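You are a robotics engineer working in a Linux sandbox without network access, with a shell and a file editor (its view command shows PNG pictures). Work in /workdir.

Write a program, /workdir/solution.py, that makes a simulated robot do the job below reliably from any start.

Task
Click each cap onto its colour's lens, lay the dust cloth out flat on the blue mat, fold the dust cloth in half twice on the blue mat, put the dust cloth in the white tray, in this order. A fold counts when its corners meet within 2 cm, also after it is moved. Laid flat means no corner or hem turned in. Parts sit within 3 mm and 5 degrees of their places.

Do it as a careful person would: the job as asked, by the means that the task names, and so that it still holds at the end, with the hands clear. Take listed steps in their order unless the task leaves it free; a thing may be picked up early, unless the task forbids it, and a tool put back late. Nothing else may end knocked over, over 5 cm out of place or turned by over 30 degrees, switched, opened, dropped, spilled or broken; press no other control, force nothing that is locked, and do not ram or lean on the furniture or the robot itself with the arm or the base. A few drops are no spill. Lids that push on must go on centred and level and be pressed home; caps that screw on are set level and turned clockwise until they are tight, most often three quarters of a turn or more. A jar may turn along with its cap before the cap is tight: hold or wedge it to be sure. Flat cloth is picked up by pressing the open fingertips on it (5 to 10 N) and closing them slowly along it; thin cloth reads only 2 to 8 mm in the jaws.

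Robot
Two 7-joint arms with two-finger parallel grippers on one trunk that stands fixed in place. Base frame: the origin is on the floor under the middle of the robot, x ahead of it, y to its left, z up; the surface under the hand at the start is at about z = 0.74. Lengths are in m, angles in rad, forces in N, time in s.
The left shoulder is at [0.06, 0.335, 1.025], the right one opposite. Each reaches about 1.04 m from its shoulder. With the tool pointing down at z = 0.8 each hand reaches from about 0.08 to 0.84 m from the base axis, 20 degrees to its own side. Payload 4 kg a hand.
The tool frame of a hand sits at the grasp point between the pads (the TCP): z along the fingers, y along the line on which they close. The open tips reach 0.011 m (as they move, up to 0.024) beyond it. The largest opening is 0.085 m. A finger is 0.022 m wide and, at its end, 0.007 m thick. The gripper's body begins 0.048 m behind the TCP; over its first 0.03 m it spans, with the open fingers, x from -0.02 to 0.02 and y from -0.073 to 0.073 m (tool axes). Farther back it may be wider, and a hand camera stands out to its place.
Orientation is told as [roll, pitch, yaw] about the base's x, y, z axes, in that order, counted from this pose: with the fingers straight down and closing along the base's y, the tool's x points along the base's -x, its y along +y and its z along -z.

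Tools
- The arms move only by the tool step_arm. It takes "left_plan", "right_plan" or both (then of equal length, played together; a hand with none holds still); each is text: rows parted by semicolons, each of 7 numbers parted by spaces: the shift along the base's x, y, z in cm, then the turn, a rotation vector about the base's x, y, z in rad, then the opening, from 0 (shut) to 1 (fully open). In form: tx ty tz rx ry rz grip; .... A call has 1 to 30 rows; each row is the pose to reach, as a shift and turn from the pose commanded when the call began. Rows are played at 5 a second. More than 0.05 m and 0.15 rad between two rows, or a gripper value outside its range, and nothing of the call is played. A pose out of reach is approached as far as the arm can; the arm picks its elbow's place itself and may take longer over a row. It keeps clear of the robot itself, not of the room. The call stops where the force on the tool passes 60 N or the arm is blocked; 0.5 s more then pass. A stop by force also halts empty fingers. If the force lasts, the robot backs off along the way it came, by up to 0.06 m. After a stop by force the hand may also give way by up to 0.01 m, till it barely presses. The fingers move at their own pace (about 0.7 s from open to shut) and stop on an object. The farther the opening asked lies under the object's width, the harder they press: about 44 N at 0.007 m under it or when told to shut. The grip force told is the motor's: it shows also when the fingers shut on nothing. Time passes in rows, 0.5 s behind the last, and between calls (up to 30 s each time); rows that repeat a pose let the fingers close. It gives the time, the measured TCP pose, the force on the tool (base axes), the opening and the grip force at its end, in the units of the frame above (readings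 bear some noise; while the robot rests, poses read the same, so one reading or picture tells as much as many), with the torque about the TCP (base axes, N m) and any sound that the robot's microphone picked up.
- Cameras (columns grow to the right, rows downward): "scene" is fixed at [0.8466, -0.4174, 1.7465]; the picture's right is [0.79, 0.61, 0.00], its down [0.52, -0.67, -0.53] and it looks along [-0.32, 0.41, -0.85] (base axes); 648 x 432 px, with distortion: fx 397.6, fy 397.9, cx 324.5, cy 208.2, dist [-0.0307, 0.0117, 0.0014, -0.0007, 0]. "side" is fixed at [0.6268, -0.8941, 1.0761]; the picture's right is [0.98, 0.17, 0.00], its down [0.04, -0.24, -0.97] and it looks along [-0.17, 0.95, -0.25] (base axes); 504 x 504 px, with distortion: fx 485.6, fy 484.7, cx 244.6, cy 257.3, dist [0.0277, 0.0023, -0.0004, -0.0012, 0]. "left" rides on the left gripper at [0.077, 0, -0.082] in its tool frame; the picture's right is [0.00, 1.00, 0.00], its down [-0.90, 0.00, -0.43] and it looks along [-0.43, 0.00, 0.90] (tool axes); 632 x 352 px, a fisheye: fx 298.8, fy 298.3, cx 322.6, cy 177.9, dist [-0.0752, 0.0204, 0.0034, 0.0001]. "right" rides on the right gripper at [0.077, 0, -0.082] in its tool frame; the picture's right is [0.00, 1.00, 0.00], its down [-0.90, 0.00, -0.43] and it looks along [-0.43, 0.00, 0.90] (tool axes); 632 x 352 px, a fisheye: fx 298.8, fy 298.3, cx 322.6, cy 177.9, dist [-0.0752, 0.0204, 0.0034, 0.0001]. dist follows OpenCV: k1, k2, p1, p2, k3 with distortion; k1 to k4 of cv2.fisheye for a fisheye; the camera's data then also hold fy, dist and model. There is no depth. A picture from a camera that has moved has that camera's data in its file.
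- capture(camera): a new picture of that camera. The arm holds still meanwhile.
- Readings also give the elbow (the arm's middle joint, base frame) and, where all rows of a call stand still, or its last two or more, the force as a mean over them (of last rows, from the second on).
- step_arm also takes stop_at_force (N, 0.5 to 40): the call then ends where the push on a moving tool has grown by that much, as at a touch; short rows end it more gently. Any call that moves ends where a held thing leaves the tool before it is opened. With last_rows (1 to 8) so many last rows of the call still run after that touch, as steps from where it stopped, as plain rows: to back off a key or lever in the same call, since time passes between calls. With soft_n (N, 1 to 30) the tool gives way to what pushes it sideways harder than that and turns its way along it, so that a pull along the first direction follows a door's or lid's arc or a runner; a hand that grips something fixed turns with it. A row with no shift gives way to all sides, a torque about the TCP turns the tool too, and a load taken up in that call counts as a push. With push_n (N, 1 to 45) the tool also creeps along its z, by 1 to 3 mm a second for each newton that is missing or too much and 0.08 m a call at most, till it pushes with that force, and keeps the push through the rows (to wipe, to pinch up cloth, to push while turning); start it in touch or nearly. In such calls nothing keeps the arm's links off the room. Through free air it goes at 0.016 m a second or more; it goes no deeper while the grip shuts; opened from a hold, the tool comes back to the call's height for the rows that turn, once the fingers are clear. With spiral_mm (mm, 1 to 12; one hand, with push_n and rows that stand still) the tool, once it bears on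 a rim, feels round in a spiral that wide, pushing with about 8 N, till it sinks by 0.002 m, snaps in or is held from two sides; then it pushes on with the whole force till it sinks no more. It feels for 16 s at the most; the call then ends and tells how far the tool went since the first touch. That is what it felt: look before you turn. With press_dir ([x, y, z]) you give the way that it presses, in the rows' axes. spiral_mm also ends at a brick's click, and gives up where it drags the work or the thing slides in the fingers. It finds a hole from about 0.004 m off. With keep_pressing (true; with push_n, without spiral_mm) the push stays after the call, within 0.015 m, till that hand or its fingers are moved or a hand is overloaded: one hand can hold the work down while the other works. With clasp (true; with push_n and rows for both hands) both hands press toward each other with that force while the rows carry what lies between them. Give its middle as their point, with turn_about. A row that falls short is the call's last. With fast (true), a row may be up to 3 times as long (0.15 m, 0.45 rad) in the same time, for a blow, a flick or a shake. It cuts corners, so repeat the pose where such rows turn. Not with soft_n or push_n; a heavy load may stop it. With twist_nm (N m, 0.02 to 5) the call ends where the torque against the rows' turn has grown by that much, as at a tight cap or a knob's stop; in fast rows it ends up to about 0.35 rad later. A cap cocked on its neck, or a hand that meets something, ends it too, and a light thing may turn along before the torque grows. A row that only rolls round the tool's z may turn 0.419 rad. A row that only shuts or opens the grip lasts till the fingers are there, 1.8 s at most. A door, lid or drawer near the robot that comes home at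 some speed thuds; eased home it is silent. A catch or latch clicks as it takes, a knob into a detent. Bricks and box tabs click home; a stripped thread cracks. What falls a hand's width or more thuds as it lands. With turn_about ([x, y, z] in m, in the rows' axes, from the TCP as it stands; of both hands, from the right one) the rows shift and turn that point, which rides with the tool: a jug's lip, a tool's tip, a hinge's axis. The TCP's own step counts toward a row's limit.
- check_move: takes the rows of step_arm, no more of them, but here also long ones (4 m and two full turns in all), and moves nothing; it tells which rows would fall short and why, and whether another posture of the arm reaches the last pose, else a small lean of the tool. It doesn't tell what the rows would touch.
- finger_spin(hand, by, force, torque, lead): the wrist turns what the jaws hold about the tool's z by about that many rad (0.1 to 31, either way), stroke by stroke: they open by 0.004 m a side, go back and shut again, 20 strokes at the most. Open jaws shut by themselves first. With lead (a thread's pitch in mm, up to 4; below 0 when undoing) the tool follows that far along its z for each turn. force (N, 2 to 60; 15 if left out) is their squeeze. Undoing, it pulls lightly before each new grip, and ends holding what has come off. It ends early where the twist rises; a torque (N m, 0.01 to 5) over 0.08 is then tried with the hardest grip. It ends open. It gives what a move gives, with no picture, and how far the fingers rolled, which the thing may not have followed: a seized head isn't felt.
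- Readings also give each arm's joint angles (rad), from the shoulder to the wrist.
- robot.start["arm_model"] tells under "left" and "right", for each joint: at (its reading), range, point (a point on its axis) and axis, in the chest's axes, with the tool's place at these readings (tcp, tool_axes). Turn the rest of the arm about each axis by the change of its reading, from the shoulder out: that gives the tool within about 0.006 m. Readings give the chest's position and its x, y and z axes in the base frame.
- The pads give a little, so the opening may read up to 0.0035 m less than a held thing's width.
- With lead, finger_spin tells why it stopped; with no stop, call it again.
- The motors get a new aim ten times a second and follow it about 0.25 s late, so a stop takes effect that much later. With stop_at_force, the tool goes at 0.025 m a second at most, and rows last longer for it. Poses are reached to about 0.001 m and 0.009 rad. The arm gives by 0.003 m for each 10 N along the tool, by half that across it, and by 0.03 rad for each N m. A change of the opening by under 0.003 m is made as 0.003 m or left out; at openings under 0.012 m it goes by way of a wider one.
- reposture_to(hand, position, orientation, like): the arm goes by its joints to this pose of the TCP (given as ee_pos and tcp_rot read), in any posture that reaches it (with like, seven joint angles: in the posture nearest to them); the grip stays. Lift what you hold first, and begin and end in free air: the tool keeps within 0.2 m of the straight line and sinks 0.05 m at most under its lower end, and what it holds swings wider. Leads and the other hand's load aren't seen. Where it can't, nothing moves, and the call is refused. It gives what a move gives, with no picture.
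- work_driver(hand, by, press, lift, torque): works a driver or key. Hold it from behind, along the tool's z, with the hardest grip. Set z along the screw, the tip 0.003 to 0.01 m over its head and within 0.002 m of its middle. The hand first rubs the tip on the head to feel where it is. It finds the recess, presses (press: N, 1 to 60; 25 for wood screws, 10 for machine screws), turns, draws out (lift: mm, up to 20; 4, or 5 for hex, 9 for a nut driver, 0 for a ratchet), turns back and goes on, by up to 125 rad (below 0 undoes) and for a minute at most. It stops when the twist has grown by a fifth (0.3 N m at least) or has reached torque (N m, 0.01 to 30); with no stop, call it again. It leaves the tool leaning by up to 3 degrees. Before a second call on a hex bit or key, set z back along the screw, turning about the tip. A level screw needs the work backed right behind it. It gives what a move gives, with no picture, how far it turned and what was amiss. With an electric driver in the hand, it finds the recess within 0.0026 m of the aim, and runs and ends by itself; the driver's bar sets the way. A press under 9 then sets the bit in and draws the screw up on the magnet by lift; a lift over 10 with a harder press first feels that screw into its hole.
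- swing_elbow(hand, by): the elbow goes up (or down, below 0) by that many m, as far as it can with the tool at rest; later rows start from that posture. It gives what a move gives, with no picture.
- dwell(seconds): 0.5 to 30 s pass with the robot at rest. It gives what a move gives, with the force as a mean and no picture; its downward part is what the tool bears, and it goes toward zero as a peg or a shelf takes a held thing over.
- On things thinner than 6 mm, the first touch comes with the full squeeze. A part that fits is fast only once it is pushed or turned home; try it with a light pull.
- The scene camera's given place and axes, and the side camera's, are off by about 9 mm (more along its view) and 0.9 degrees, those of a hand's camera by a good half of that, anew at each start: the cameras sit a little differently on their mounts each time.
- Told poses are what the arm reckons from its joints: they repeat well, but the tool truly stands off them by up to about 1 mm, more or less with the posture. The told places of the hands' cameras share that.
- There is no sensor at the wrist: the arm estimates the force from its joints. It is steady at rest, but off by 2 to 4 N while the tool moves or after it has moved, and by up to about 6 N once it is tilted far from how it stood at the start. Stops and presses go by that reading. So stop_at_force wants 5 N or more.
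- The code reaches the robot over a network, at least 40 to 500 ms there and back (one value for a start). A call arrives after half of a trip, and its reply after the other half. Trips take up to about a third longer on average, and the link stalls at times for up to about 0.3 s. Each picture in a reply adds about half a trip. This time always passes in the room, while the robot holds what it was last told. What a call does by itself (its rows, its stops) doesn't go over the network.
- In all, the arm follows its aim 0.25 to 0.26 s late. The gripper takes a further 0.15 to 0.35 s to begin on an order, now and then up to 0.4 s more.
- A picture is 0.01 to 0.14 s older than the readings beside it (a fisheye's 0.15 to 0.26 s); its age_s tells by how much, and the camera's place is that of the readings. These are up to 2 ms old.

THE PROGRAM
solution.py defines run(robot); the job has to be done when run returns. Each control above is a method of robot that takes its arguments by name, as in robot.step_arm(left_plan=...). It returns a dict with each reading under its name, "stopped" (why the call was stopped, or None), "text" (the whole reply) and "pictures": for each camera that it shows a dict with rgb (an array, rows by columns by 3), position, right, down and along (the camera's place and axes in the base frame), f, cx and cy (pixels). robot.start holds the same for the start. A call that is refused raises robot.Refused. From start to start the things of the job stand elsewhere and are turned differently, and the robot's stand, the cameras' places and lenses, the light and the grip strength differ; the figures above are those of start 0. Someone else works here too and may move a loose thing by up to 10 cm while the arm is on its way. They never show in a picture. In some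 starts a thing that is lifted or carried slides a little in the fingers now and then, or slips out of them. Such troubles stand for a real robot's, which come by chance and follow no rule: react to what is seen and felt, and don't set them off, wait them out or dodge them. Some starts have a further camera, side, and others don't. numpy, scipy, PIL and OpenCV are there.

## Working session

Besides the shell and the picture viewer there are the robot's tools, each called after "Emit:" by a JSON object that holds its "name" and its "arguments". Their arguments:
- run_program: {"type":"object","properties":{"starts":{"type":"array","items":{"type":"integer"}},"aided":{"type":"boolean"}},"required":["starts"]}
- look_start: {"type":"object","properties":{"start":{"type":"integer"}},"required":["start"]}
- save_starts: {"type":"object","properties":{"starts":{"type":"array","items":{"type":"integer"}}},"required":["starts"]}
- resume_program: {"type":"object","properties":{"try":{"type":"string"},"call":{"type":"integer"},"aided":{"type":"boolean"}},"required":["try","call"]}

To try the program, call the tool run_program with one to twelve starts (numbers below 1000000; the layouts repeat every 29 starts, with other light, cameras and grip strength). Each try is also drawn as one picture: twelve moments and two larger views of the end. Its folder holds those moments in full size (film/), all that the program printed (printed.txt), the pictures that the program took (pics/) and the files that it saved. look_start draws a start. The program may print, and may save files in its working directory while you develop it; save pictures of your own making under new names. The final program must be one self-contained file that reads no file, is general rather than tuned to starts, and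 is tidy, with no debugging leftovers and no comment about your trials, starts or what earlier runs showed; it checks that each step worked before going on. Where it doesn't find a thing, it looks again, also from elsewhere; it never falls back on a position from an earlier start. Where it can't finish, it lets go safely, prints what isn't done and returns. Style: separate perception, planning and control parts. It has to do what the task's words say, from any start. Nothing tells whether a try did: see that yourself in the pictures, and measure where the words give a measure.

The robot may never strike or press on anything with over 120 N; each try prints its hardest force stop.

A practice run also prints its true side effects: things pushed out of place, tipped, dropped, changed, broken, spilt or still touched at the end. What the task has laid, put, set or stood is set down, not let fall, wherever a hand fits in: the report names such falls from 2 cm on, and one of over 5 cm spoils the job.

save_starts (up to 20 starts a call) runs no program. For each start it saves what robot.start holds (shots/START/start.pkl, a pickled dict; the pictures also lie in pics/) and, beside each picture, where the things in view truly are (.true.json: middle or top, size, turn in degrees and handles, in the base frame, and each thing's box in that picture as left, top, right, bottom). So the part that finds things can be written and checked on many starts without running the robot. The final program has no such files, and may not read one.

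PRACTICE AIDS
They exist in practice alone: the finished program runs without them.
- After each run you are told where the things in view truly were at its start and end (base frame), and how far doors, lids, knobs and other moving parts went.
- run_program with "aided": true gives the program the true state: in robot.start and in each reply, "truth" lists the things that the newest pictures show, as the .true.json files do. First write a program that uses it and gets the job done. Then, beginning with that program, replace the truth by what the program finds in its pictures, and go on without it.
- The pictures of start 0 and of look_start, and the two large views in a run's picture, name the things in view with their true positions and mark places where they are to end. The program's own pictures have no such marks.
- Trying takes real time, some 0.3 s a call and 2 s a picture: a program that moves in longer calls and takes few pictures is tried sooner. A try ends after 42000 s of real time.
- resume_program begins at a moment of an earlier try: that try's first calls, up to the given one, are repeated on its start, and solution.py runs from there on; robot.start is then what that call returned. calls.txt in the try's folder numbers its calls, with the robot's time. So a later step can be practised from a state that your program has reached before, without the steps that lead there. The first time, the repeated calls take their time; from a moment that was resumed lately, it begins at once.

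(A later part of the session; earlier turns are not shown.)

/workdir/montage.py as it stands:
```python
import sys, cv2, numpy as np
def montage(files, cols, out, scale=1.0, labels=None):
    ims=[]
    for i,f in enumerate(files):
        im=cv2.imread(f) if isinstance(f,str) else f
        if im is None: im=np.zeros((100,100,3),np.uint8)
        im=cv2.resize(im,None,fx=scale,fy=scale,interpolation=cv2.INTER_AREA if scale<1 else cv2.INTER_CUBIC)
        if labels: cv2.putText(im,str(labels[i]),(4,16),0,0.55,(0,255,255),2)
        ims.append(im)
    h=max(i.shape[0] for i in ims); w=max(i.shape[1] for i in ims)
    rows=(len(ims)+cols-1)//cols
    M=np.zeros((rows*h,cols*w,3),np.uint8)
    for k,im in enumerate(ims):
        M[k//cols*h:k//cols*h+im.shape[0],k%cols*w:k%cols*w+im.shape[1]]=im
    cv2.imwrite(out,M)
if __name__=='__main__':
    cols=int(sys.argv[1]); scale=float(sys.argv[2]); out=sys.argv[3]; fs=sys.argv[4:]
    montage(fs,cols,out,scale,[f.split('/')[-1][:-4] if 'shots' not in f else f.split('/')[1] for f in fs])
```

```bash
cd /workdir && cat src/16_cloth.py && cat dev/s6.py dev/lib.py
```

```text
# ---------------------------------------------------------------------------
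# Perception: the cloth
# ---------------------------------------------------------------------------

CLOTH_SIZE = np.array([0.398, 0.298])
HALF_SIZE = CLOTH_SIZE / [2, 1]
QUARTER_SIZE = CLOTH_SIZE / 2
HALF_PLAY = 0.006
QUARTER_PLAY = 0.013
MOST_GATHERED = 0.058
# A corner of an outline: the azimuths of its edges, counter-clockwise ahead and behind, how far from square it is,
# and whether it is to lead the cloth away from the robot (1) or toward it (-1).
Corner = namedtuple("Corner", "xy ahead behind flaw way", defaults=[1])


def cloth_and_bare(view, mat):
    """The pixels that show the cloth, and those that show what it lies on. On the mat, all that is warm is cloth."""
    rows, columns = view.hsv.shape[:2]
    coarse = view.on_level(view.bearings(np.mgrid[2:columns:4, 2:rows:4].T), MAT_Z)
    on_mat = cv2.resize(mat.outside(coarse).reshape(-1, (columns + 1) // 4), (columns, rows)) < -0.006
    blue = view.paint("mat")
    lit = view.hsv[..., 2] > 0.7 * np.median(np.append(view.hsv[..., 2][blue & on_mat], 0.4))
    white = (view.hsv[..., 1] < 0.15) & (view.brightness > 0.8)
    table = (view.paint("table") | white) & (view.hsv[..., 1] < 0.33) & ~on_mat
    return view.paint("cloth") | view.paint("warm") & on_mat & lit, (blue | table) & lit


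def cloth_rim(view, mat):
    """The exact points where a view shows the cloth ending on what it lies on."""
    cloth, bare = cloth_and_bare(view, mat)
    pixels = view.edges("cloth")
    pixels = pixels[within(grown(cloth, 3) & grown(bare, 4), pixels)]
    return view.on_level(view.bearings(pixels), MAT_Z + 0.002)


def evenly_pleated(view, mat, xy, outward):
    """Whether a pinch on a long edge has gathered just one pleat, and that at the middle, as far as the cloth's ends show."""
    rim = cloth_rim(view, mat)
    out, along = Rectangle(0, 0, outward, 0, 0).axes @ (rim[mat.outside(rim) < -0.015] - xy).T
    ends = [along[(np.abs(out + 0.035) < 0.02) & (way * along > 0.08)] for way in (1, -1)]
    DEBUG["ends"] = [np.median(end) for end in ends if len(end)]  # DEV
    if min(map(len, ends)) <= 5:
        return True
    reaches = [abs(np.median(end)) for end in ends]
    return np.ptp(reaches) < 0.016 and sum(reaches) > CLOTH_SIZE[0] - MOST_GATHERED


def lower_corner(view, mat, near, axes):
    """Where an edge of the lying cloth ends, also in shadow, or None. The axes point inward: across the edge, and along it."""
    red, _, blue = np.moveaxis(view.smooth, -1, 0)
    warmth = (red - blue) / (red + blue + 0.05)
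    mat_warmth, mat_red = (np.median(np.append(level[view.paint("mat")], 0)) for level in (warmth, red))
    cloth, bare = (warmth > mat_warmth + 0.3) & (red > 0.7 * mat_red), warmth < mat_warmth + 0.08
    pixels = edges(warmth, 0.2)
    pixels = pixels[within(grown(cloth, 3) & grown(grown(bare, -1), 4), pixels)]
    rim = view.on_level(view.bearings(pixels), MAT_Z + 0.003)
    rim = (rim[mat.outside(rim) < -0.005] - near) @ axes.T
    x, y = rim[np.all(np.abs(rim - [0, 0.02]) < [0.035, 0.065], axis=1)].T
    if len(x) < 50:
        return None
    inward, slope = fit(lambda values: x - values[0] - values[1] * y, [0, 0], [0.02, 0.2], narrowing(0.02, 0.001))
    along = y[np.abs(x - inward - slope * y) < 0.005]
    if len(along) < 40:
        return None
    end = along.min() + 0.002
    return near + [inward + slope * end, end] @ axes


class Outline:
    """The cloth's outline from above, as some views agree on it."""

    def __init__(self, views, mat):
        self.mat = mat
        self.chart = chart = Chart(mat.middle - [0.36, 0.42], mat.middle + [0.26, 0.62], 0.002)
        drawn = np.max([chart.draw(view, np.dstack(cloth_and_bare(view, mat)), MAT_Z) for view in views], 0)
        found = patches(grown(grown((drawn[..., 0] > 0.3) & (drawn[..., 1] < 0.8), -1), 1), 1500)
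        if not found:
            raise Trouble("the cloth is not in sight")
        self.mask = ndimage.binary_fill_holes(grown(grown(found[0], 2), -2))
        self.area = self.mask.sum() * chart.cell ** 2
        self.depths = chart.cell * np.where(self.mask, ndimage.distance_transform_edt(self.mask) - 0.5,
                                            0.5 - ndimage.distance_transform_edt(~self.mask))
        cells = max(cv2.findContours(np.uint8(self.mask), cv2.RETR_EXTERNAL, cv2.CHAIN_APPROX_NONE)[0], key=len)
        self.border = evenly(chart.place(cells[:, 0, ::-1]), chart.cell)
        rim = np.vstack([cloth_rim(view, mat) for view in views])
        self.rim = rim[np.abs(self.depth(rim)) < 0.005]

    def depth(self, xy):
        """How far points lie inside the outline; below 0 outside."""
        charted = np.clip(xy, self.chart.xy[1, 1], self.chart.xy[-2, -2])
        return self.chart.read(self.depths, charted) - np.linalg.norm(xy - charted, axis=-1)

    def corners(self):
        """The outline's points that may be corners of the cloth, in counter-clockwise order."""
        ahead, behind = (np.roll(self.border, shift, 0) - self.border for shift in (-10, 10))
        angles = (np.arctan2(*behind.T[::-1]) - np.arctan2(*ahead.T[::-1])) % (2 * np.pi)
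        sharpest = (angles == ndimage.minimum_filter1d(angles, 17, mode="wrap")) & (angles < 2.25)
        found = []
        for index in np.nonzero(sharpest)[0]:
            sides = [line_through(self.border[(index + way * np.arange(3, 15)) % len(angles)]) for way in (1, -1)]
            (first, ahead, bent), (second, behind, more_bent) = sides
            share = np.linalg.lstsq(np.array([ahead, -behind]).T, second - first, rcond=None)[0][0]
            xy = first + share * ahead
            if np.linalg.norm(xy - self.border[index]) > 0.008:
                xy = self.border[index]
            skew = abs(wrap(azimuth(behind) - azimuth(ahead) - np.pi / 2))
            found.append(Corner(xy, azimuth(ahead), azimuth(behind), skew + 200 * (bent + more_bent)))
        return found

    def sheet(self, size, guess=None, beyond=0.0):
        """The rectangle of about this size that fits the part of the outline beyond some x."""
        guess = guess or Rectangle.around(self.border)
        rim = self.rim[self.rim[:, 0] > beyond]
        return Rectangle(*fit(lambda values: Rectangle(*values).outside(rim), [*guess[:3], *size],
                              [0.02, 0.02, 0.1, 0.01, 0.01], narrowing(0.02, 0.002)))

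    def corner_near(self, xy, radius, flaw=9.0):
        """The squarest corner near a place, or None."""
        near = [corner for corner in self.corners() if np.linalg.norm(corner.xy - xy) < radius and corner.flaw < flaw]
        return min(near, key=lambda corner: corner.flaw, default=None)

    def least_spans(self, corners):
        """The least length and the least width between facing points of the edges that join four corners."""
        count = len(self.border)
        ends = [np.linalg.norm(self.border - xy, axis=1).argmin() for xy in corners]
        sides = [self.border[np.int32(first + np.linspace(0.04, 0.96, 24) * ((last - first) % count)) % count]
                 for first, last in zip(ends, np.roll(ends, -1))]
        return np.array([np.linalg.norm(sides[k] - sides[k + 2][::-1], axis=1).min() for k in (1, 0)])

    def flat_corners(self):
        """The cloth's corners if it lies flat on the mat, lengthwise, with nothing turned in; else None."""
        corners = [self.corner_near(xy, 0.025, 0.55) for xy in self.sheet(CLOTH_SIZE).corners]
        DEBUG["flat"] = ["%.2f" % k.flaw if k else "-" for k in corners]  # DEV
        if None in corners:
            return None
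        corners = np.array([corner.xy for corner in corners])
        DEBUG["flat"] += [self.least_spans(corners), self.mat.outside(corners).max()]  # DEV
        flat = np.all(self.least_spans(corners) > CLOTH_SIZE - [0.008, 0.012]) and self.mat.outside(corners).max() < 0.002
        return corners if flat else None

    def fits(self, sheet, size, play, beyond=0.0):
        """Whether, within some play, a sheet fitted to the outline has the size that it should and nothing juts out from it."""
        off = sheet.outside(self.rim[self.rim[:, 0] > beyond])
        DEBUG["fits"] = (np.array(sheet[3:]) - size, np.percentile(off, [2, 10, 50, 90, 98]), len(off))  # DEV
        return len(off) > 50 and np.all(np.abs(sheet[3:] - size) < play) and np.percentile(off, 96) < play

    def matches(self, view, xy, radius):
        """Whether a later view, also one from close by, shows the cloth round a place as it was."""
        cloth, bare = (mask[::4, ::4].ravel() for mask in cloth_and_bare(view, self.mat))
        rays = view.bearings(np.argwhere(np.ones(view.hsv[::4, ::4, 0].shape))[:, ::-1] * 4)
        depths = [self.depth(view.on_level(rays, MAT_Z + height)) for height in (0, 0.01, 0.02, 0.03)]
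        near = np.linalg.norm(view.on_level(rays, MAT_Z) - xy, axis=1) < radius
        wrong = cloth & (np.max(depths, 0) < -0.007) | bare & (depths[0] > 0.007)
        DEBUG["match"] = "%.3f" % ((wrong & near).sum() / ((cloth | bare) & near).sum())  # DEV
        return (wrong & near).sum() < 0.03 * ((cloth | bare) & near).sum()


def evenly(loop, spacing):
    """A closed line smoothed, turned counter-clockwise and evenly spaced."""
    loop = ndimage.gaussian_filter1d(loop, 1, axis=0, mode="wrap")
    if cv2.contourArea(np.float32(loop), oriented=True) < 0:
        loop = loop[::-1]
    loop = np.vstack([loop, loop[:1]])
    way = np.append(0, np.cumsum(np.linalg.norm(np.diff(loop, axis=0), axis=1)))
    return np.column_stack([np.interp(np.arange(0, way[-1], spacing), way, values) for values in loop.T])


def line_through(points):
    """The middle of some points, their direction from the first to the last, and their scatter across it."""
    middle = points.mean(0)
    _, spreads, (way, _) = np.linalg.svd(points - middle)
    return middle, way * np.sign(way @ (points[-1] - points[0])), spreads[1] / np.sqrt(len(points))
exec(open('/workdir/dev/lib.py').read())
def setup(name):
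    r='/workdir/runs/'+name
    fs={h:sorted(glob.glob(r+'/pics/*_%s.png'%h)) for h in HANDS}; g={h:gain(name,h) for h in HANDS}; m={h:np.zeros(6) for h in HANDS}
    V={h:[View(load(f),m[h],g[h]) for f in fs[h][:5]] for h in HANDS}
    mat=calibrate(V['right'],rough_mat([V[h][0] for h in HANDS]))
    front,side=mat.x-mat.length/2,mat.y-mat.width/2
    chart=Chart((front-0.03,side-0.4),(front+0.44,side+0.03),0.002); v=V['right'][1:]
    return v,find_lenses(v,chart,mat)
ims=[]
for name,c,xy in [('188_start1013','blue',(0.51,-0.39)),('188_start1019','blue',(0.57,-0.48)),('188_start1023','red',(0.48,-0.4)),('189_start1033','red',(0.52,-0.38))]:
    V,L=setup(name); print(name,open('/workdir/runs/%s/printed.txt'%name).read().replace('\n',' | '),'band',round(L[c].band,4))
    for v in V:
        out=[]
        for rim in cap_rims(v,c,L.values()):
            o=v.on_level(v.bearings(rim),TABLE_Z+CAP_HEIGHT); cap,cov=fit_cap(v,rim,point(o.mean(0),TABLE_Z),0.018,0.01); out.append('%s r%.4f cov%.2f n%d'%(cap.xy.round(3),cap.radius,cov,len(rim)))
            v.rgb=v.rgb.copy(); p=np.round(rim).astype(int); v.rgb[p[:,1],p[:,0]]=(0,255,0)
        print('  ',out); ims.append(crop(v,xy,0.04,165))
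n=8; cv2.imwrite('/workdir/dev/m.png',np.vstack([np.hstack(ims[i:i+n]) for i in range(0,len(ims),n)]))
import sys,glob,json,pickle; sys.path.insert(0,'/workdir/dev'); sys.path.insert(0,'/workdir')
from cam import load; from layouts import things; from montage import montage
for _f in sorted(glob.glob('/workdir/src/[0-8]*.py')): exec(compile(open(_f).read(),_f,'exec'))
def files(r,call):
    """pictures taken by the captures that follow this dwell call"""
    r='/workdir/runs/'+r; L=[l.split() for l in open(r+'/calls.txt') if len(l.split())>3 and l.split()[0].isdigit()]
    caps=[int(l[0]) for l in L if l[3]=='capture']; fs=[f for f in sorted(glob.glob(r+'/pics/*.png')) if not f.split('/')[-1].startswith('000')]
    caps=caps[len(caps)-len(fs):]; out=[]; k=call+1
    while k in caps: out.append(fs[caps.index(k)]); k+=1
    return out
def views(r,call):
    d=pickle.load(open(f'/workdir/runs/{r}/site.pkl','rb'))
    return [View(load(f),d['mounts'][h:=f.split('_')[-1][:-4]],gain(r,h)) for f in files(r,call)],Rectangle(*d['mat'])
def dwells(r):
    return [(int(l.split()[0]),float(l.split()[1])) for l in open(f'/workdir/runs/{r}/calls.txt') if len(l.split())>3 and l.split()[3]=='dwell']
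def at(r,t): return min(dwells(r),key=lambda d:abs(d[1]-t))[0]
def crop(v,xy,h,size=330,z=0.748):
    P=v.project(np.array([[xy[0]+i*h,xy[1]+j*h,z] for i in(-1,1) for j in(-1,1)])); c=v.project(np.array([xy[0],xy[1],z])); n=int(np.ptp(P,axis=0).max())
    return cv2.resize(cv2.getRectSubPix(v.rgb[:,:,::-1].copy(),(n,n),tuple(map(float,c))),(size,size),interpolation=cv2.INTER_CUBIC)

def gain(r,h):
    try: return gain_for(load(f'/workdir/runs/{r}/pics/000_{h}.png'))
    except Exception: return 1.0
```

```bash
cd /workdir && python3 montage.py 2 1.3 /tmp/half.png runs/208_start1051/pics/246_right.png runs/208_start1053/pics/279_right.png runs/208_start1056/pics/243_right.png runs/208_start1050/pics/257_right.png
```

```text
(no output)
```

View /tmp/half.png

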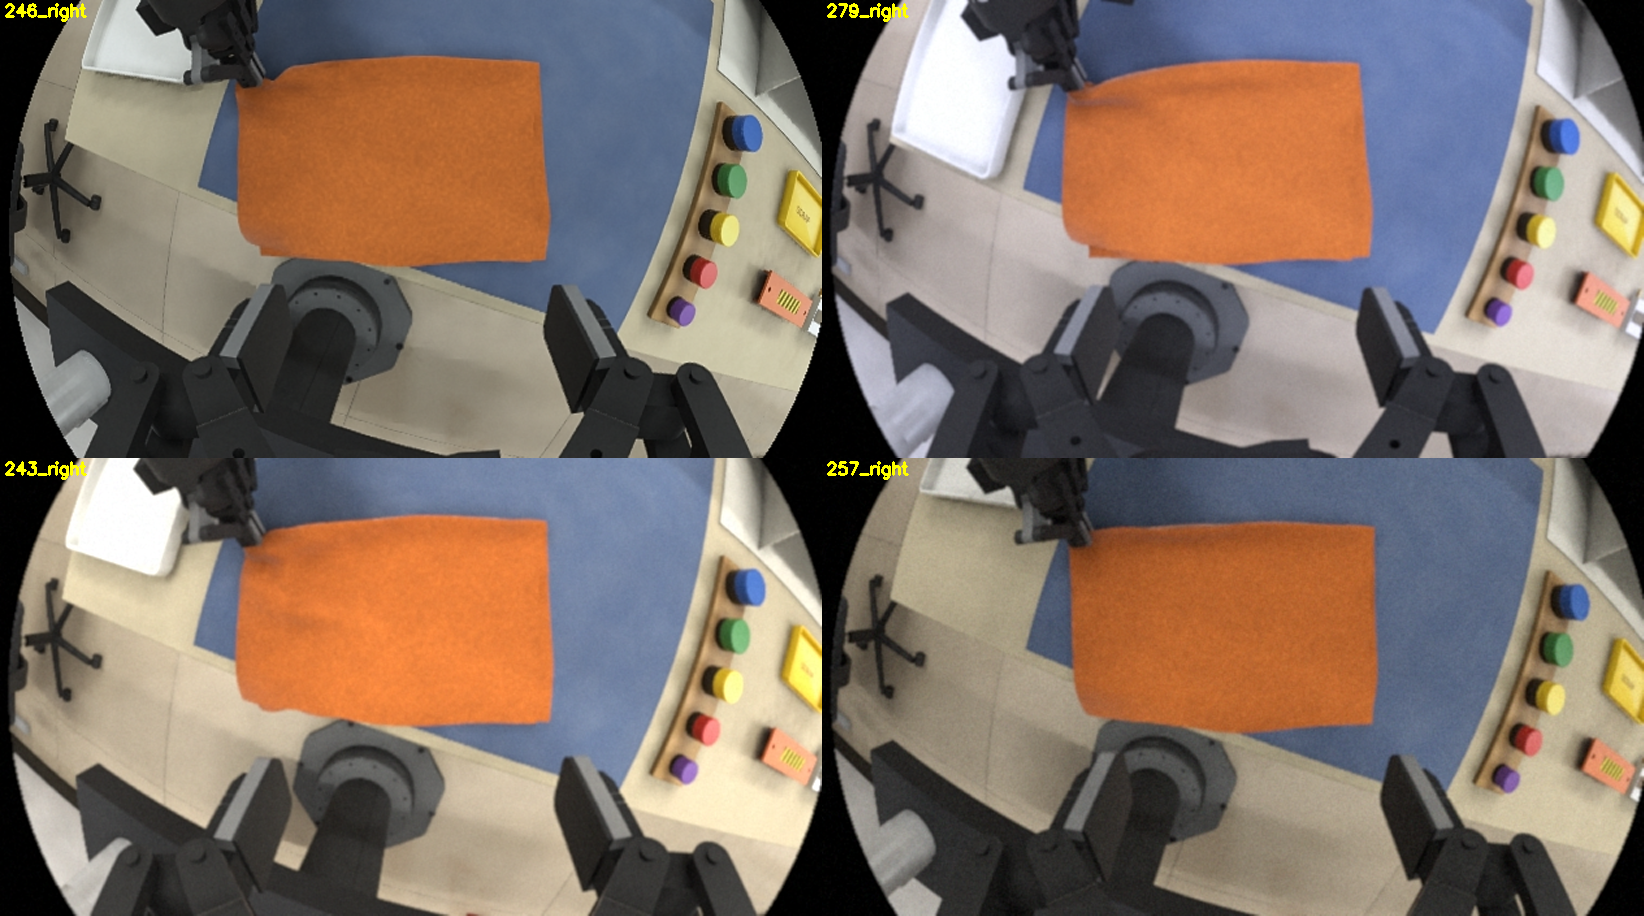

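```bash
cd /workdir && cat src/30_arms.py src/35_site.py src/60_run.py; for s in 1051 1053 1056 1050; do echo == $s; cat runs/208_start$s/printed.txt; done
```

```text
# ---------------------------------------------------------------------------
# Control: the arms
# ---------------------------------------------------------------------------

EMPTY_WIDTH = 0.001
USUAL_POSTURE = (0, 0.5, 0, 1.4, 0, 1.3, 0)
WRIST_BENT_BACK = (0.8, 0.7, -0.6, 2.0, -1.2, -1.0, -0.9)


class Arms:
    """Plays absolute poses on the robot and keeps its newest readings."""

    def __init__(self, robot):
        self.robot = robot
        self.reading = robot.start
        self.snaps = self.pops = 0
        self.mounts = {hand: np.zeros(6) for hand in HANDS}
        self.gains = {hand: gain_for(robot.start["pictures"][hand]) for hand in HANDS}
        self.grip = {hand: min(1.0, robot.start[hand + "_width"] / FULL_OPENING) for hand in HANDS}

    def pose(self, hand):
        R = Rotation.from_euler("xyz", self.reading[hand + "_tcp_rot"]).as_matrix() @ TOOL_DOWN
        return Pose(np.array(self.reading[hand + "_ee_pos"], float), R, self.grip[hand])

    def poses(self):
        return {hand: self.pose(hand) for hand in HANDS}

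    def width(self, hand):
        return self.reading[hand + "_width"]

    def force(self, hand):  # DEV
        return np.array(self.reading[hand + "_force"], float)  # DEV
  # DEV
    def note(self, reading):
        self.reading = reading
        heard = " ".join(line for line in reading["text"].splitlines() if line.startswith("heard"))
        self.snaps += "snap" in heard or "click" in heard
        self.pops += "pop" in heard
        return reading

    def holds(self, hand):
        return self.grip[hand] == 0 and self.width(hand) > EMPTY_WIDTH

    def send(self, rows, options):
        plans = {}
        for hand, poses in rows.items():
            now = self.pose(hand)
            plans[hand + "_plan"] = "; ".join(
                " ".join("%.4f" % value for value in [*(100 * (pose.p - now.p)), *turn_between(now.R, pose.R), pose.grip])
                for pose in poses)
        try:
            self.note(self.robot.step_arm(**plans, **options))
        except self.robot.Refused as refusal:
            raise Trouble(f"a move was refused: {refusal}") from refusal
        log_step(self, rows, options)  # DEV
        return self.reading["stopped"] or ""

    def play(self, rows, **options):
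        """Plays rows of poses, a list for each hand, to their end or to a touch that the options wait for."""
        count = max(len(poses) for poses in rows.values())
        rows = {hand: poses + poses[-1:] * (count - len(poses)) for hand, poses in rows.items()}
        gaps = [hand_gap(*(rows[hand][k] if hand in rows else self.pose(hand) for hand in HANDS)) for k in range(count)]
        if min(gaps) < min(0, hand_gap(*map(self.pose, HANDS)) - 0.002):
            raise Trouble("the hands would meet")
        for _ in range(20):
            stopped = self.send({hand: poses[:30] for hand, poses in rows.items()}, options)
            last_row = re.search(r"in row (\d+)", stopped)
            played = int(last_row[1]) if last_row else min(30, count)
            rows, count = {hand: poses[played - 1:] for hand, poses in rows.items()}, count - played + 1
            self.grip.update({hand: poses[0].grip for hand, poses in rows.items()})
            missed = max(np.linalg.norm(self.pose(hand).p - poses[0].p) for hand, poses in rows.items())
            if "left the tool" in stopped: log("  LEFT", played, count, missed, stopped[:90])  # DEV
            if "blocked" in stopped or "its limit" in stopped or "out of reach" in self.reading["text"] and missed > 0.008:
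                break
            if count == 1 or stopped and "left the tool" not in stopped:
                return
        raise Trouble("an arm could not go on")

    def follow(self, ways, step=0.045, **options):
        """Moves through waypoints, each a dict of poses by hand. A shut hand opens before it moves on."""
        now = {hand: self.pose(hand) for way in ways for hand in way}
        rows = {hand: [] for hand in now}
        for way in ways:
            goal = {**now, **{hand: reachable(hand, pose) for hand, pose in way.items()}}
            opens = any(now[hand].grip == 0 < goal[hand].grip for hand in now)
            count = max(rows_between(now[hand], goal[hand], step) for hand in now)
            for hand in now:
                rows[hand] += [now[hand]._replace(grip=goal[hand].grip)] * opens
                rows[hand] += [between(now[hand], goal[hand], k / count) for k in range(1, count + 1)]
            now = goal
        self.play(rows, **options)

    def winding(self, hand):
        model = self.robot.start["arm_model"][hand]
        return np.pi + np.sign(np.dot(model["axis"][6], model["tool_axes"][2])) * self.reading[hand + "_joint angles"][6]

    def travel(self, goals, **options):
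        """Moves through free air, rolling each wrist the way round that keeps it off its stop."""
        goals, rolls = {hand: reachable(hand, goal) for hand, goal in goals.items()}, {}
        for hand, goal in goals.items():
            shortest = swing_and_roll(self.pose(hand).R, goal.R)[1]
            wound, wanted = self.winding(hand), winding(hand, goal)
            rolls[hand] = wanted - wound + wrap(shortest - wanted + wound)
            if abs(wrap(wanted)) < WRIST_SLACK and -WRIST_SLACK < wound + shortest < 2 * np.pi + 2 * WRIST_SLACK:
                rolls[hand] = shortest
        count = max(rows_between(self.pose(hand), goal, 0.045, rolls[hand]) for hand, goal in goals.items())
        self.play({hand: [between(self.pose(hand), goal, k / count, rolls[hand]) for k in range(1, count + 1)]
                   for hand, goal in goals.items()}, **options)

    def reposture(self, hand, goal, posture=USUAL_POSTURE):
        """Goes to a pose by the joints, so that shoulder and wrist end up bent the way round that a posture has them."""
        angles = Rotation.from_matrix(goal.R @ TOOL_DOWN).as_euler("xyz")
        try:
            self.note(self.robot.reposture_to(hand=hand, position=goal.p.tolist(), orientation=angles.tolist(), like=list(posture)))
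        except self.robot.Refused:
            log("straighten refused")  # DEV
            self.travel({hand: goal})
        log("straighten", self.reading["time_s"], str(self.reading[hand + "_joint angles"]))  # DEV

    def unflip(self, hand):
        """Turns a shoulder that stands bent over backward, and so near a joint's end, the usual way round."""
        first, second, third, *others = self.reading[hand + "_joint angles"]
        if second < 0:
            self.reposture(hand, self.pose(hand), (wrap(first + np.pi), -second, wrap(third + np.pi), *others))

    def view(self, hand, reading):
        return View(reading["pictures"][hand], self.mounts[hand], self.gains[hand])

    def look(self, *hands):
        """Pictures taken once the arms have come to rest."""
        self.note(self.robot.dwell(seconds=0.5))
        return [self.view(hand, self.robot.capture(camera=hand)) for hand in hands]

# ---------------------------------------------------------------------------
# Control: looking round
# ---------------------------------------------------------------------------

class Site:
    """The fixed things of the workplace, measured from several sides by both hand cameras."""

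    def __init__(self, arms):
        self.arms = arms
        self.views = {hand: [arms.view(hand, arms.robot.start)] for hand in HANDS}
        self.mat = self.first_sight_of_mat()
        self.visit(survey_poses(self.mat))
        self.mats = {hand: calibrate(self.views[hand], self.mat) for hand in HANDS}
        self.mat = Rectangle(*np.mean(list(self.mats.values()), 0))
        self.table_edge = self.find_table_edge()

    def visit(self, poses):
        """Takes a picture from each pose, in the order that rolls the wrists least."""
        ordered = {hand: sorted(stops, key=lambda pose: abs(winding(hand, pose) - self.arms.winding(hand)))
                   for hand, stops in poses.items()}
        for stop in zip(*ordered.values()):
            for hand in ordered:
                self.arms.unflip(hand)
            self.arms.travel(dict(zip(ordered, stop)))
            for hand, view in zip(ordered, self.arms.look(*ordered)):
                self.views[hand].append(view)

    def first_sight_of_mat(self):
        with suppress(Trouble):
            return rough_mat([self.views[hand][0] for hand in HANDS])
        self.visit({hand: [Pose(np.array([0.55, SIDE[hand] * 0.2, TABLE_Z + 0.36]), tool(SIDE[hand] * 0.4), 1)] for hand in HANDS})
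        return rough_mat([view for hand in HANDS for view in self.views[hand]])

    def find_table_edge(self):
        for height in (0.25, 0.18, None):
            if seen := [edge for hand in HANDS if (edge := table_front(self.views[hand], self.mats[hand]))]:
                return float(np.mean(seen))
            if height:
                self.visit({hand: [front_pose(hand, self.mat, height)] for hand in HANDS})
        raise Trouble("the table's edge is not in sight")



# ---------------------------------------------------------------------------
# The job
# ---------------------------------------------------------------------------

def cap_lenses(arms, site):
    """Gives the colours that are left undone."""
    try:
        return Capping(arms, site).cap_all()
    except SETBACKS as trouble:
        print(f"caps: {trouble}")
        return CAP_COLOURS


def run(robot):
    arms = Arms(robot)
    try:
        site = Site(arms)
    except SETBACKS as trouble:
        print(f"Not done: any of the job, as {trouble}.")
        return
    save_site(arms, site)  # DEV
    undone = [f"the {colour} cap" for colour in cap_lenses(arms, site)]
    log("CAPS", undone, arms.reading["time_s"])  # DEV
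    undone += ClothWork(arms, site).finish()
    print(f"Not done: {', '.join(undone)}." if undone else "Done: the lenses are capped and the folded cloth is in the tray.")
    log("DONE", undone, arms.reading["time_s"])  # DEV
== 1051
cloth: the first fold is askew
cloth: a corner is not where it was
cloth: a corner is not where it was
cloth: the hands would meet
cloth: the hands would meet
cloth: it does not lie flat
cloth: it does not lie flat
cloth: the fingers got no hold of a corner
cloth: the fingers got no hold of a corner
cloth: it does not lie flat
cloth: it has left the fingers
cloth: an arm could not go on
cloth: it does not lie flat
cloth: a corner is not where it was
cloth: it has left the fingers
cloth: the hands would meet
Not done: folding the cloth, putting the cloth in the tray.
== 1053
cloth: the first fold is askew
cloth: it has left the fingers
cloth: it has been moved
cloth: the fingers closed on nothing
cloth: a corner is not where it was
cloth: a corner is not where it was
cloth: the hands would meet
cloth: it does not lie flat
cloth: the hands would meet
cloth: the hands would meet
cloth: it has been moved
cloth: a corner is not where it was
cloth: the hands would meet
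cloth: a corner is not where it was
cloth: a corner is not where it was
cloth: the hands would meet
Not done: folding the cloth, putting the cloth in the tray.
== 1056
cloth: the first fold is askew
cloth: a corner is not where it was
Done: the lenses are capped and the folded cloth is in the tray.
== 1050
Done: the lenses are capped and the folded cloth is in the tray.
```

```bash
cd /workdir && sed -n 1,401p src/24_clothplan.py
```

```text
# ---------------------------------------------------------------------------
# Planning: where to take hold of the cloth
# ---------------------------------------------------------------------------

CORNER_INSET = np.array([0.02, 0.013])
CORNER_OPENING = 0.45
MOST_DOUBT = 4.5
# A pinch on the lying cloth: the fingers close at xy, along the edge there.
Nip = namedtuple("Nip", "xy yaw tilt opening")


def overview_pose(hand, mat):
    return Pose(np.array([mat.x - 0.06, mat.y + SIDE[hand] * 0.16, TABLE_Z + 0.33]), tool(SIDE[hand] * np.pi / 2, -0.25), 1)


def aside_pose(hand, mat):
    return Pose(np.array([mat.x - 0.2, SIDE[hand] * 0.45, TABLE_Z + 0.28]), tool(SIDE[hand] * np.pi / 2), 1)


def looking_pose(xy, yaw, height):
    """The pose whose camera looks down on a place, clear of the fingers."""
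    return Pose(point(xy + 0.054 * heading(yaw), TABLE_Z + height), tool(yaw, -0.25), 1)


def tray_poses(mat):
    """For each hand, a pose from which its camera sees the table to the left of the mat."""
    beside = mat.middle + [-0.03, mat.width / 2 + 0.14]
    return {"left": looking_pose(beside, np.pi / 2, 0.3),
            "right": tips_at("right", beside - [0.06, 0.28], 0.27, tool(np.pi / 2, 0.15), 1)}


def nip_at(hand, xy, yaw, opening):
    """The pinch in reach, both fingertips level, that tilts and turns least from a yaw; None where there is none."""
    options = [(turned, tilt) for turned in (0, -0.17, 0.17, -0.35, 0.35) for tilt in np.arange(-0.75, 0.31, 0.025)]
    for turned, tilt in sorted(options, key=lambda option: 0.35 * abs(option[0]) + abs(option[1])):
        nip = Nip(xy, yaw + turned, tilt, opening)
        if wrist_distance(hand, *nip_pose(nip, 0.04)[:2]) <= WRIST_REACH + 0.005:
            return nip
    return None


def nip_pose(nip, height):
    """The pose with the fingers' lowest edges at a height over the pinch."""
    R = tool(nip.yaw, nip.tilt)
    past = FINGER_HALF_WIDTH * np.clip(nip.tilt / 0.3, -1, 1) * np.cos(nip.tilt) * heading(nip.yaw)
    edge = FINGER_HALF_WIDTH * abs(np.sin(nip.tilt))
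    return Pose(point(nip.xy + past, MAT_Z + height + edge) - TIP_AHEAD * R[:, 2], R, nip.opening)


def workable(mat, xy):
    """Whether a hand can come down on a place, clear of the table's edge, the lenses and what stands behind the mat."""
    ahead, left = xy - mat.middle
    return -mat.length / 2 < ahead < mat.length / 2 - 0.045 and left + mat.width / 2 > (0.06 if ahead > 0.04 else -0.02)


def corner_edges(hand, corner):
    """The azimuths of the edge that trails from a held corner, and of the one that leads to the other hand."""
    return (corner.ahead, corner.behind)[::SIDE[hand] * corner.way]


def corner_nip(hand, corner):
    """The pinch at a corner, and the turn that brings its trailing edge in line with the way on to the mat."""
    trailing = corner_edges(hand, corner)[0]
    xy = corner.xy + CORNER_INSET @ [heading(trailing), heading(trailing + SIDE[hand] * corner.way * np.pi / 2)]
    swing = wrap((np.pi if corner.way > 0 else 0) - trailing)

    def room(nip):
        first = winding(hand, nip_pose(nip, 0))
        last = winding(hand, Pose(np.array([0.6, SIDE[hand] * 0.13, 0.85]), tool(nip.yaw + swing), 0))
        return min(abs(wrap(first)), abs(wrap(last)), 0.5) - max(nip.tilt, 0) - 9 * (abs(last - first + swing) > np.pi) - 0.01 * first

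    nips = [nip for way in (1, -1) if (nip := nip_at(hand, xy, trailing + way * np.pi / 2, CORNER_OPENING))]
    if not nips:
        return None
    nip = max(nips, key=room)
    return nip._replace(tilt=min(nip.tilt, -0.3)) if hand == "left" else nip, swing


def can_hold(pair, mat):
    """Whether both hands reach their corners, the left one while the right one has its own."""
    if not all(corner_nip(hand, pair[hand]) for hand in HANDS):
        return False
    plan = SpreadPlan(pair, mat)
    return all(hand_gap(nip_pose(plan.nips["left"], height), plan.making_room("right")) > 0.004 for height in (0, 0.05, 0.14))


def short_edge(outline, mat):
    """The two corners, by hand, that most likely end one short edge of the cloth and can be held uncrossed, or None.

    Near ones are preferred, as an edge that has trailed over the table's edge lies clean.
    """
    corners = [corner for corner in outline.corners() if workable(mat, corner.xy)]
    pairs = []
    for left, right, way in product(corners, corners, (1, -1)):
        pair = {"left": left._replace(way=way), "right": right._replace(way=way)}
        span, across = np.linalg.norm(left.xy - right.xy), azimuth(left.xy - right.xy)
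        twist = sum(abs(wrap(corner_edges(hand, pair[hand])[1] - across - np.pi * (hand == "left"))) for hand in HANDS)
        crossed = max(0, abs(wrap(across - np.pi / 2)) - 1.6)
        stunted = max(0, 0.25 - span) * max(0, 0.6 - twist)
        doubt = left.flaw + right.flaw + twist + 5 * crossed + 40 * stunted + 0.3 * (way < 0) + left.xy[0] + right.xy[0]
        if 0.11 < span < CLOTH_SIZE[1] + 0.015 and doubt < MOST_DOUBT and can_hold(pair, mat):
            pairs.append((doubt, len(pairs), pair))
    DEBUG["pairs"] = ["%.2f%s" % (p[0], "f" * (p[2]["left"].way < 0)) for p in sorted(pairs)]  # DEV
    return min(pairs)[2] if pairs else None


# ---------------------------------------------------------------------------
# Planning: ways for the held cloth
# ---------------------------------------------------------------------------

SPAN_SLACK = 0.003
# The held edge's stops (ahead of the mat's front, height, lean) on its way from the robot (1) or toward it (-1).
SPREAD_STOPS = {
    1: [(0.03, 0.36, -0.2), (-0.045, 0.36, -0.25), (-0.045, 0.3, -0.3), (0.025, 0.28, -0.15),
        (0.265, 0.06, 0.25), (0.425, 0.035, 0.3), (0.415, 0.007, 0.3)],
    -1: [(0.2, 0.4, 0.2), (0.4, 0.42, 0.7), (0.41, 0.37, 0.7), (0.36, 0.31, 0.6),
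         (0.17, 0.06, 0.1), (0.03, 0.035, -0.25), (0.045, 0.007, -0.25)]}


class SpreadPlan:
    """Hangs the cloth by two corners and draws it on to the mat: over the table's edge, or from the far side."""

    def __init__(self, corners, mat):
        self.nips, self.swings = ({hand: corner_nip(hand, corners[hand])[k] for hand in HANDS} for k in (0, 1))
        self.origin = np.array([mat.x - mat.length / 2, np.clip(0, mat.y - 0.04, mat.y + 0.04)])
        self.across = azimuth(corners["left"].xy - corners["right"].xy)
        self.half_span = CLOTH_SIZE[1] / 2 - CORNER_INSET[1] - SPAN_SLACK
        self.way = corners["left"].way
        self.stops = SPREAD_STOPS[self.way]

    def making_room(self, hand):
        """Where the hand that has its corner waits, leaning away from the other corner."""
        nip = self.nips[hand]
        toward = self.across + (np.pi if hand == "left" else 0)
        return tips_at(hand, nip.xy, 0.03, leaned(tool(nip.yaw), toward, 0.45))

    def stretch(self, poses):
        """The hands drawn apart as they are, till a whole edge would be straight between them."""
        way = point(tips_of(poses["left"]) - tips_of(poses["right"]), 0)
        more = (self.half_span + SPAN_SLACK) * unit(way) - way / 2
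        return [{hand: pose._replace(p=pose.p + SIDE[hand] * more) for hand, pose in poses.items()}]

    def note_span(self, poses):
        self.half_span = np.linalg.norm((tips_of(poses["left"]) - tips_of(poses["right"]))[:2]) / 2 - SPAN_SLACK

    def both(self, ahead, height, lean, grip=0.0, share=1.0, slack=0.0):
        across = heading(np.pi / 2 + (1 - share) * wrap(self.across - np.pi / 2))
        return {hand: tips_at(hand, self.origin + [ahead, 0] + SIDE[hand] * (self.half_span - slack) * across, height,
                              leaned(tool(self.nips[hand].yaw + share * self.swings[hand]), 0, lean), grip)
                for hand in HANDS}

    def hang(self):
        return [self.both(0.13, 0.18, 0, share=0.6, slack=0.005), *(self.both(*stop) for stop in self.stops[:2])]

    def lay(self):
        """Ends with a small step back, so that the leading hem does not roll under."""
        return [self.both(*stop) for stop in self.stops[2:]]

    def release(self):
        """Leaves onward, so that a hem which stands up between the fingers falls outward."""
        ahead, _, lean = self.stops[-1]
        return [self.both(ahead + self.way * onward, height, lean, 0.3) for onward, height in ((0.025, 0.018), (0.03, 0.05))]


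def loose_end(outline, mat, toward):
    """A hand, and its pinch on the part of the cloth that juts out farthest toward an azimuth."""
    inner = outline.chart.xy[outline.depths > min(0.02, 0.7 * outline.depths.max())]
    for xy in inner[np.argsort(-inner @ heading(toward))][::50]:
        hand = "left" if xy[1] > mat.y else "right"
        if workable(mat, xy - 0.02) and workable(mat, xy) and (nip := nip_at(hand, xy, SIDE[hand] * np.pi / 2, CORNER_OPENING)):
            return hand, nip
    raise Trouble("no part of the cloth is in reach")


def trailing_way(hand, pose, mat):
    """Lets the cloth hang out from one hand, and trails it down across the mat."""
    R = tool(azimuth(-pose.R[:, 0]))
    stops = [(0.7 * (tips_of(pose)[:2] - mat.middle), 0.4), ([-0.17, -0.15 * SIDE[hand]], 0.46), ([0.1, 0.15 * SIDE[hand]], 0.015)]
    return [{hand: tips_at(hand, mat.middle + xy, height, R)} for xy, height in stops]


def unfolding(half, mat):
    """The right hand's pinch on the upper half, and the way that turns it over and draws the cloth in from the table's edge."""
    nip = nip_at("right", half.middle - 0.06 * half.axes[0], half.yaw - np.pi / 2, CORNER_OPENING)
    stops = [(half.middle + 0.02 * half.axes[0], 0.12), (half.middle + 0.15 * half.axes[0], 0.13),
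             ([mat.x + 0.12, half.y + 0.04], 0.04), ([mat.x + 0.175, half.y + 0.03], 0.012)]
    return nip, [{"right": tips_at("right", xy, height, tool(nip.yaw))} for xy, height in stops]


def stroke(hand, start, end):
    """The shut fingertips' places at the two ends of a slide."""
    nip = nip_at(hand, max(start, end, key=lambda xy: np.linalg.norm(xy - SHOULDER[hand][:2])), np.pi, 0)
    if nip is None:
        raise Trouble("a corner is out of reach")
    return [nip._replace(xy=xy, tilt=min(nip.tilt, -0.3)) for xy in (start, end)]


def drawing_strokes(outline, mat):
    """Strokes that draw the cloth by two corners to the mat's free end: it gets taut, and what is turned under rolls out."""
    sheet = outline.sheet(CLOTH_SIZE)
    end = 1 if sheet.x < mat.x else -1
    goal = np.array([mat.x + end * (mat.length / 2 - 0.012), np.clip(sheet.y, mat.y - 0.07, mat.y + 0.07)])
    strokes = {}
    for hand in HANDS:
        outward = np.array([end, SIDE[hand]])
        corner, inset = outline.border[np.argmax(outline.border @ (outward @ sheet.axes))], 0.013 * outward @ sheet.axes
        strokes[hand] = stroke(hand, corner - inset, goal + [0, SIDE[hand] * (CLOTH_SIZE[1] / 2 + 0.004)] - inset)
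    return strokes


EDGE_INSET = 0.018
EDGE_OPENING = 0.5
FOLD_YAW = np.radians(20)
OVERHANG = 0.033


class FirstFoldPlan:
    """Lifts the cloth by the middles of its long edges, so that it hangs in halves, and lays it down aslant.

    The two left corners end up just over the table's edge, where a finger can get under both.
    """

    def __init__(self, outline, corners, mat, table_edge):
        near_right, far_right, far_left, near_left = corners
        self.nips = {}
        for hand, near, far in (("left", near_left, far_left), ("right", near_right, far_right)):
            middle, yaw = (near + far) / 2, azimuth(far - near) + SIDE[hand] * np.pi / 2
            self.nips[hand] = nip_at(hand, middle + (outline.depth(middle) - EDGE_INSET) * heading(yaw), yaw, EDGE_OPENING)
        self.half_span = np.linalg.norm(self.nips["left"].xy - self.nips["right"].xy) / 2 - 0.001
        overhanging = np.array([table_edge - OVERHANG, min(0.15, mat.y + 0.17)])
        self.goal = Rectangle(*(overhanging + HALF_SIZE * [0.5, -0.5] @ Rectangle(0, 0, FOLD_YAW, 0, 0).axes), FOLD_YAW, *HALF_SIZE)

    def both(self, ahead, height, lean, grip=0.0):
        crease = self.goal.length / 2 - 0.0235 + ahead
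        return {hand: tips_at(hand, self.goal.middle + np.array([crease, SIDE[hand] * self.half_span]) @ self.goal.axes, height,
                              leaned(tool(FOLD_YAW + SIDE[hand] * np.pi / 2), FOLD_YAW, -lean), grip) for hand in HANDS}

    def hang(self):
        return [self.both(0, 0.2, 0.1), self.both(-0.27, 0.2, 0.25), self.both(-0.26, 0.14, 0.25)]

    def lay(self):
        return [self.both(-0.056, 0.04, 0.3), self.both(0, 0.01, 0.45)]

    def release(self):
        return [{"right": self.both(0.025, 0.05, 0.45, 0.3)["right"]}]


SCOOP_INSET = 0.016
SCOOP_LEAN = 1.35
SCOOP_OPENING = 0.72
SCOOP_LOSS = 0.0135
SCOOP_CLEARANCE = 0.008


class Scoop:
    """Takes the layers that hang over the table's edge at a place of their hem: one finger comes up from below."""

    def __init__(self, hand, hem, yaw, table_edge, lean=SCOOP_LEAN):
        self.hand, self.yaw, self.lean, self.along = hand, yaw, lean, heading(yaw)
        self.overhang = (table_edge - SCOOP_CLEARANCE - hem[0]) / self.along[0]
        self.spot = hem + self.overhang * self.along

    def axes(self, lean, roll=0.0):
        return turn(self.yaw * UP) @ leaned(tool(np.pi / 2 - roll), 0, lean)

    def lower_finger_at(self, back, z, R=None, grip=SCOOP_OPENING):
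        R = self.axes(SCOOP_LEAN) if R is None else R
        upward = R[:, 1] * np.sign(R[2, 1])
        tip = point(self.spot - back * self.along, z)
        return {self.hand: Pose(tip + upward * grip * FULL_OPENING / 2 - tip_ahead(grip) * R[:, 2], R, grip)}

    def approach(self):
        return [self.lower_finger_at(back, TABLE_Z + height) for back, height in ((0.04, 0.02), (0.035, -0.04), (0, -0.04))]

    def close(self):
        """Rises a little outward, as the drooping hem swings up."""
        return [self.lower_finger_at(0, TABLE_Z - 0.025), self.lower_finger_at(0.004, TABLE_Z - 0.005),
                *(self.lower_finger_at(0.003, TABLE_Z + 0.008, self.axes(self.lean), grip) for grip in (0.4, 0.25, 0.1, 0, 0, 0))]


# The upper end's way back over the lower half: how far ahead, height, roll and lean.
RETURN_ARC = np.array([[0.01, 0.037, 0.15, 0.8], [0.04, 0.068, 0.5, 0.9], [0.09, 0.102, 1.0, 1.0]])


class SecondFoldPlan:
    """Hangs the half before the table by its crease and two corners, draws its lower end on to the mat and the upper one back."""

    def __init__(self, half, mat, table_edge):
        self.scoop = Scoop("right", half.corners[3] - SCOOP_INSET * half.axes[1], half.yaw, table_edge)
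        near_edge = np.array([table_edge + 0.053, np.clip(0, mat.y - 0.04, mat.y + 0.04)])
        self.lower = {hand: near_edge + [0, SIDE[hand] * HALF_SIZE[0] / 2] for hand in HANDS}
        self.holds = self.start = None

    def above_corners(self):
        return tips_at("right", self.scoop.spot + [0, -0.05], 0.2, self.scoop.axes(0.9), SCOOP_OPENING)

    def approach(self):
        return [self.scoop.lower_finger_at(0.03, TABLE_Z + 0.08, self.scoop.axes(1.1)), *self.scoop.approach()]

    def note_holds(self, places):
        """Where the hands hold the upper end: along it from its corners, and in from it."""
        way, inserted = places["left"] - places["right"], self.scoop.overhang - SCOOP_LOSS
        self.holds = {"right": np.array([inserted, -0.0045]), "left": np.array([inserted + np.linalg.norm(way) - 0.003, -0.0055])}
        yaw = azimuth(way)
        self.start = Rectangle(*(places["right"] - self.holds["right"] @ Rectangle(0, 0, yaw, 0, 0).axes), yaw, 0, 0)

    def note_corners(self, seen):
        """Moves the lower end to where its corners are seen."""
        moved = {hand: xy - self.lower[hand] for hand, xy in seen.items() if xy is not None}
        self.lower = {hand: xy + moved.get(hand, sum(moved.values())) for hand, xy in self.lower.items()}

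    @property
    def end(self):
        """The lower end, from its corners toward its crease."""
        return Rectangle(*self.lower["right"], azimuth(self.lower["left"] - self.lower["right"]), 0, 0)

    @property
    def goal(self):
        return Rectangle(*(self.end.middle + QUARTER_SIZE / [2, -2] @ self.end.axes), self.end.yaw, *QUARTER_SIZE)

    def both(self, ahead, height, roll, lean, share=1.0, grip=0.0):
        """The upper end some way ahead of the lower one, or a share of the way there from where it lay."""
        end = Rectangle(*np.average([self.start, self.end], 0, [1 - share, share]))
        poses = {}
        for hand in HANDS:
            part = 0.35 + 0.65 * share if hand == "left" else 1
            R = leaned(tool(end.yaw + np.pi / 2 + SIDE[hand] * part * roll), end.yaw, -SIDE[hand] * part * lean)
            tips = point(end.middle + self.holds[hand] @ end.axes + [ahead, 0], MAT_Z + height)
            poses[hand] = Pose(tips - TIP_AHEAD * R[:, 2], R, grip)
        return poses

    def hang(self):
        return [self.both(0.01, 0.045, 0.3, 1.3, 0), self.both(0.06, 0.125, 0.8, 0.92, 0.15), self.both(0.045, 0.225, 1.2, 0.85, 0.55),
                self.both(-0.02, 0.313, 1.57, 1.1, 0.9), self.both(-0.11, 0.313, 1.57, 1.1), self.both(-0.11, 0.253, 1.57, 1.1)]

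    def lay(self):
        return [self.both(-0.01, 0.248, 1.6, 1.1), self.both(0.08, 0.213, 1.7, 1.1), self.both(0.14, 0.153, 1.7, 1.1),
                self.both(0.14, 0.12, 1.5, 1.1)]

    def back(self, ahead):
        """On an arc round the cloth's middle, so that the lower half is not dragged."""
        return [self.both(ahead, *(np.interp(ahead, RETURN_ARC[:, 0], values) for values in RETURN_ARC.T[1:]))]

    def land(self):
        return [*self.back(0.01), self.both(0, 0.017, 0, 0.75)]

    def release(self, hand):
        pose = self.both(0, 0.067, 0, 0.75, grip=0.25)[hand]
        return [{hand: pose._replace(p=pose.p + point(SIDE[hand] * 0.015 * self.end.axes[0], 0))}]


SHIFT_OPENING = 0.7
STOW_YAW = -0.15
STOW_OVERHANG = 0.031
HOLD_INSET = 0.033
HOLD_LEAN = 0.85


def shifting(folded, goal, spot):
    """Both open fingertips of the left hand press on the layers at a spot, so that these turn and slide as one."""
    places = (Rectangle(*np.average([folded, goal], 0, [1 - share, share])) for share in (0, 0, *np.linspace(0, 1, 26), 1))
    return {"left": [tips_at("left", place.middle + spot @ place.axes, 0.002, tool(place.yaw + np.pi), SHIFT_OPENING)
                     for place in places]}


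class StowPlan:
    """The left hand slides the folded cloth over the table's edge, takes all four layers by their corners, and lays it in the tray."""

    def __init__(self, folded, mat, table_edge):
        self.folded = folded
        hem = np.array([table_edge - STOW_OVERHANG, np.clip(0, mat.y - 0.07, mat.y + 0.1)])
        middle = hem + (QUARTER_SIZE / [2, -2] + [0, HOLD_INSET]) @ Rectangle(0, 0, STOW_YAW, 0, 0).axes
        self.goal = Rectangle(*middle, STOW_YAW, *QUARTER_SIZE)
        self.scoop = Scoop("left", hem, STOW_YAW, table_edge, HOLD_LEAN)

    def to_edge(self):
        return shifting(self.folded, self.goal, np.array([-0.041, 0.025]))

    def approach(self):
        return [self.scoop.lower_finger_at(0.03, TABLE_Z + 0.1, self.scoop.axes(0.8)), *self.scoop.approach()]

    def hang(self):
        return [{"left": tips_at("left", self.scoop.spot + ahead * self.scoop.along, height, self.scoop.axes(lean))}
                for ahead, height, lean in ((0.01, 0.06, HOLD_LEAN), (0.06, 0.16, 0.7), (0.13, 0.27, 0.6))]

    @staticmethod
    def at(tray, ahead, height, grip=0.0):
        aside = np.interp(ahead, [-0.08, 0.085], [0.036, 0.008])
        return {"left": tips_at("left", tray.middle + [ahead, aside] @ tray.axes, height,
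                                leaned(tool(tray.yaw + np.pi / 2), tray.yaw, 0.6), grip, TRAY_FLOOR_Z)}

    def carry(self, tray):
        return [self.at(tray, 0, 0.27)]

    def lay(self, tray):
        return [self.at(tray, *stop) for stop in ((0.085, 0.25), (0.085, 0.18), (0.02, 0.12), (-0.055, 0.05), (-0.078, 0.014))]

    def release(self, tray):
        return [self.at(tray, -0.09, 0.065, 0.25)]
```

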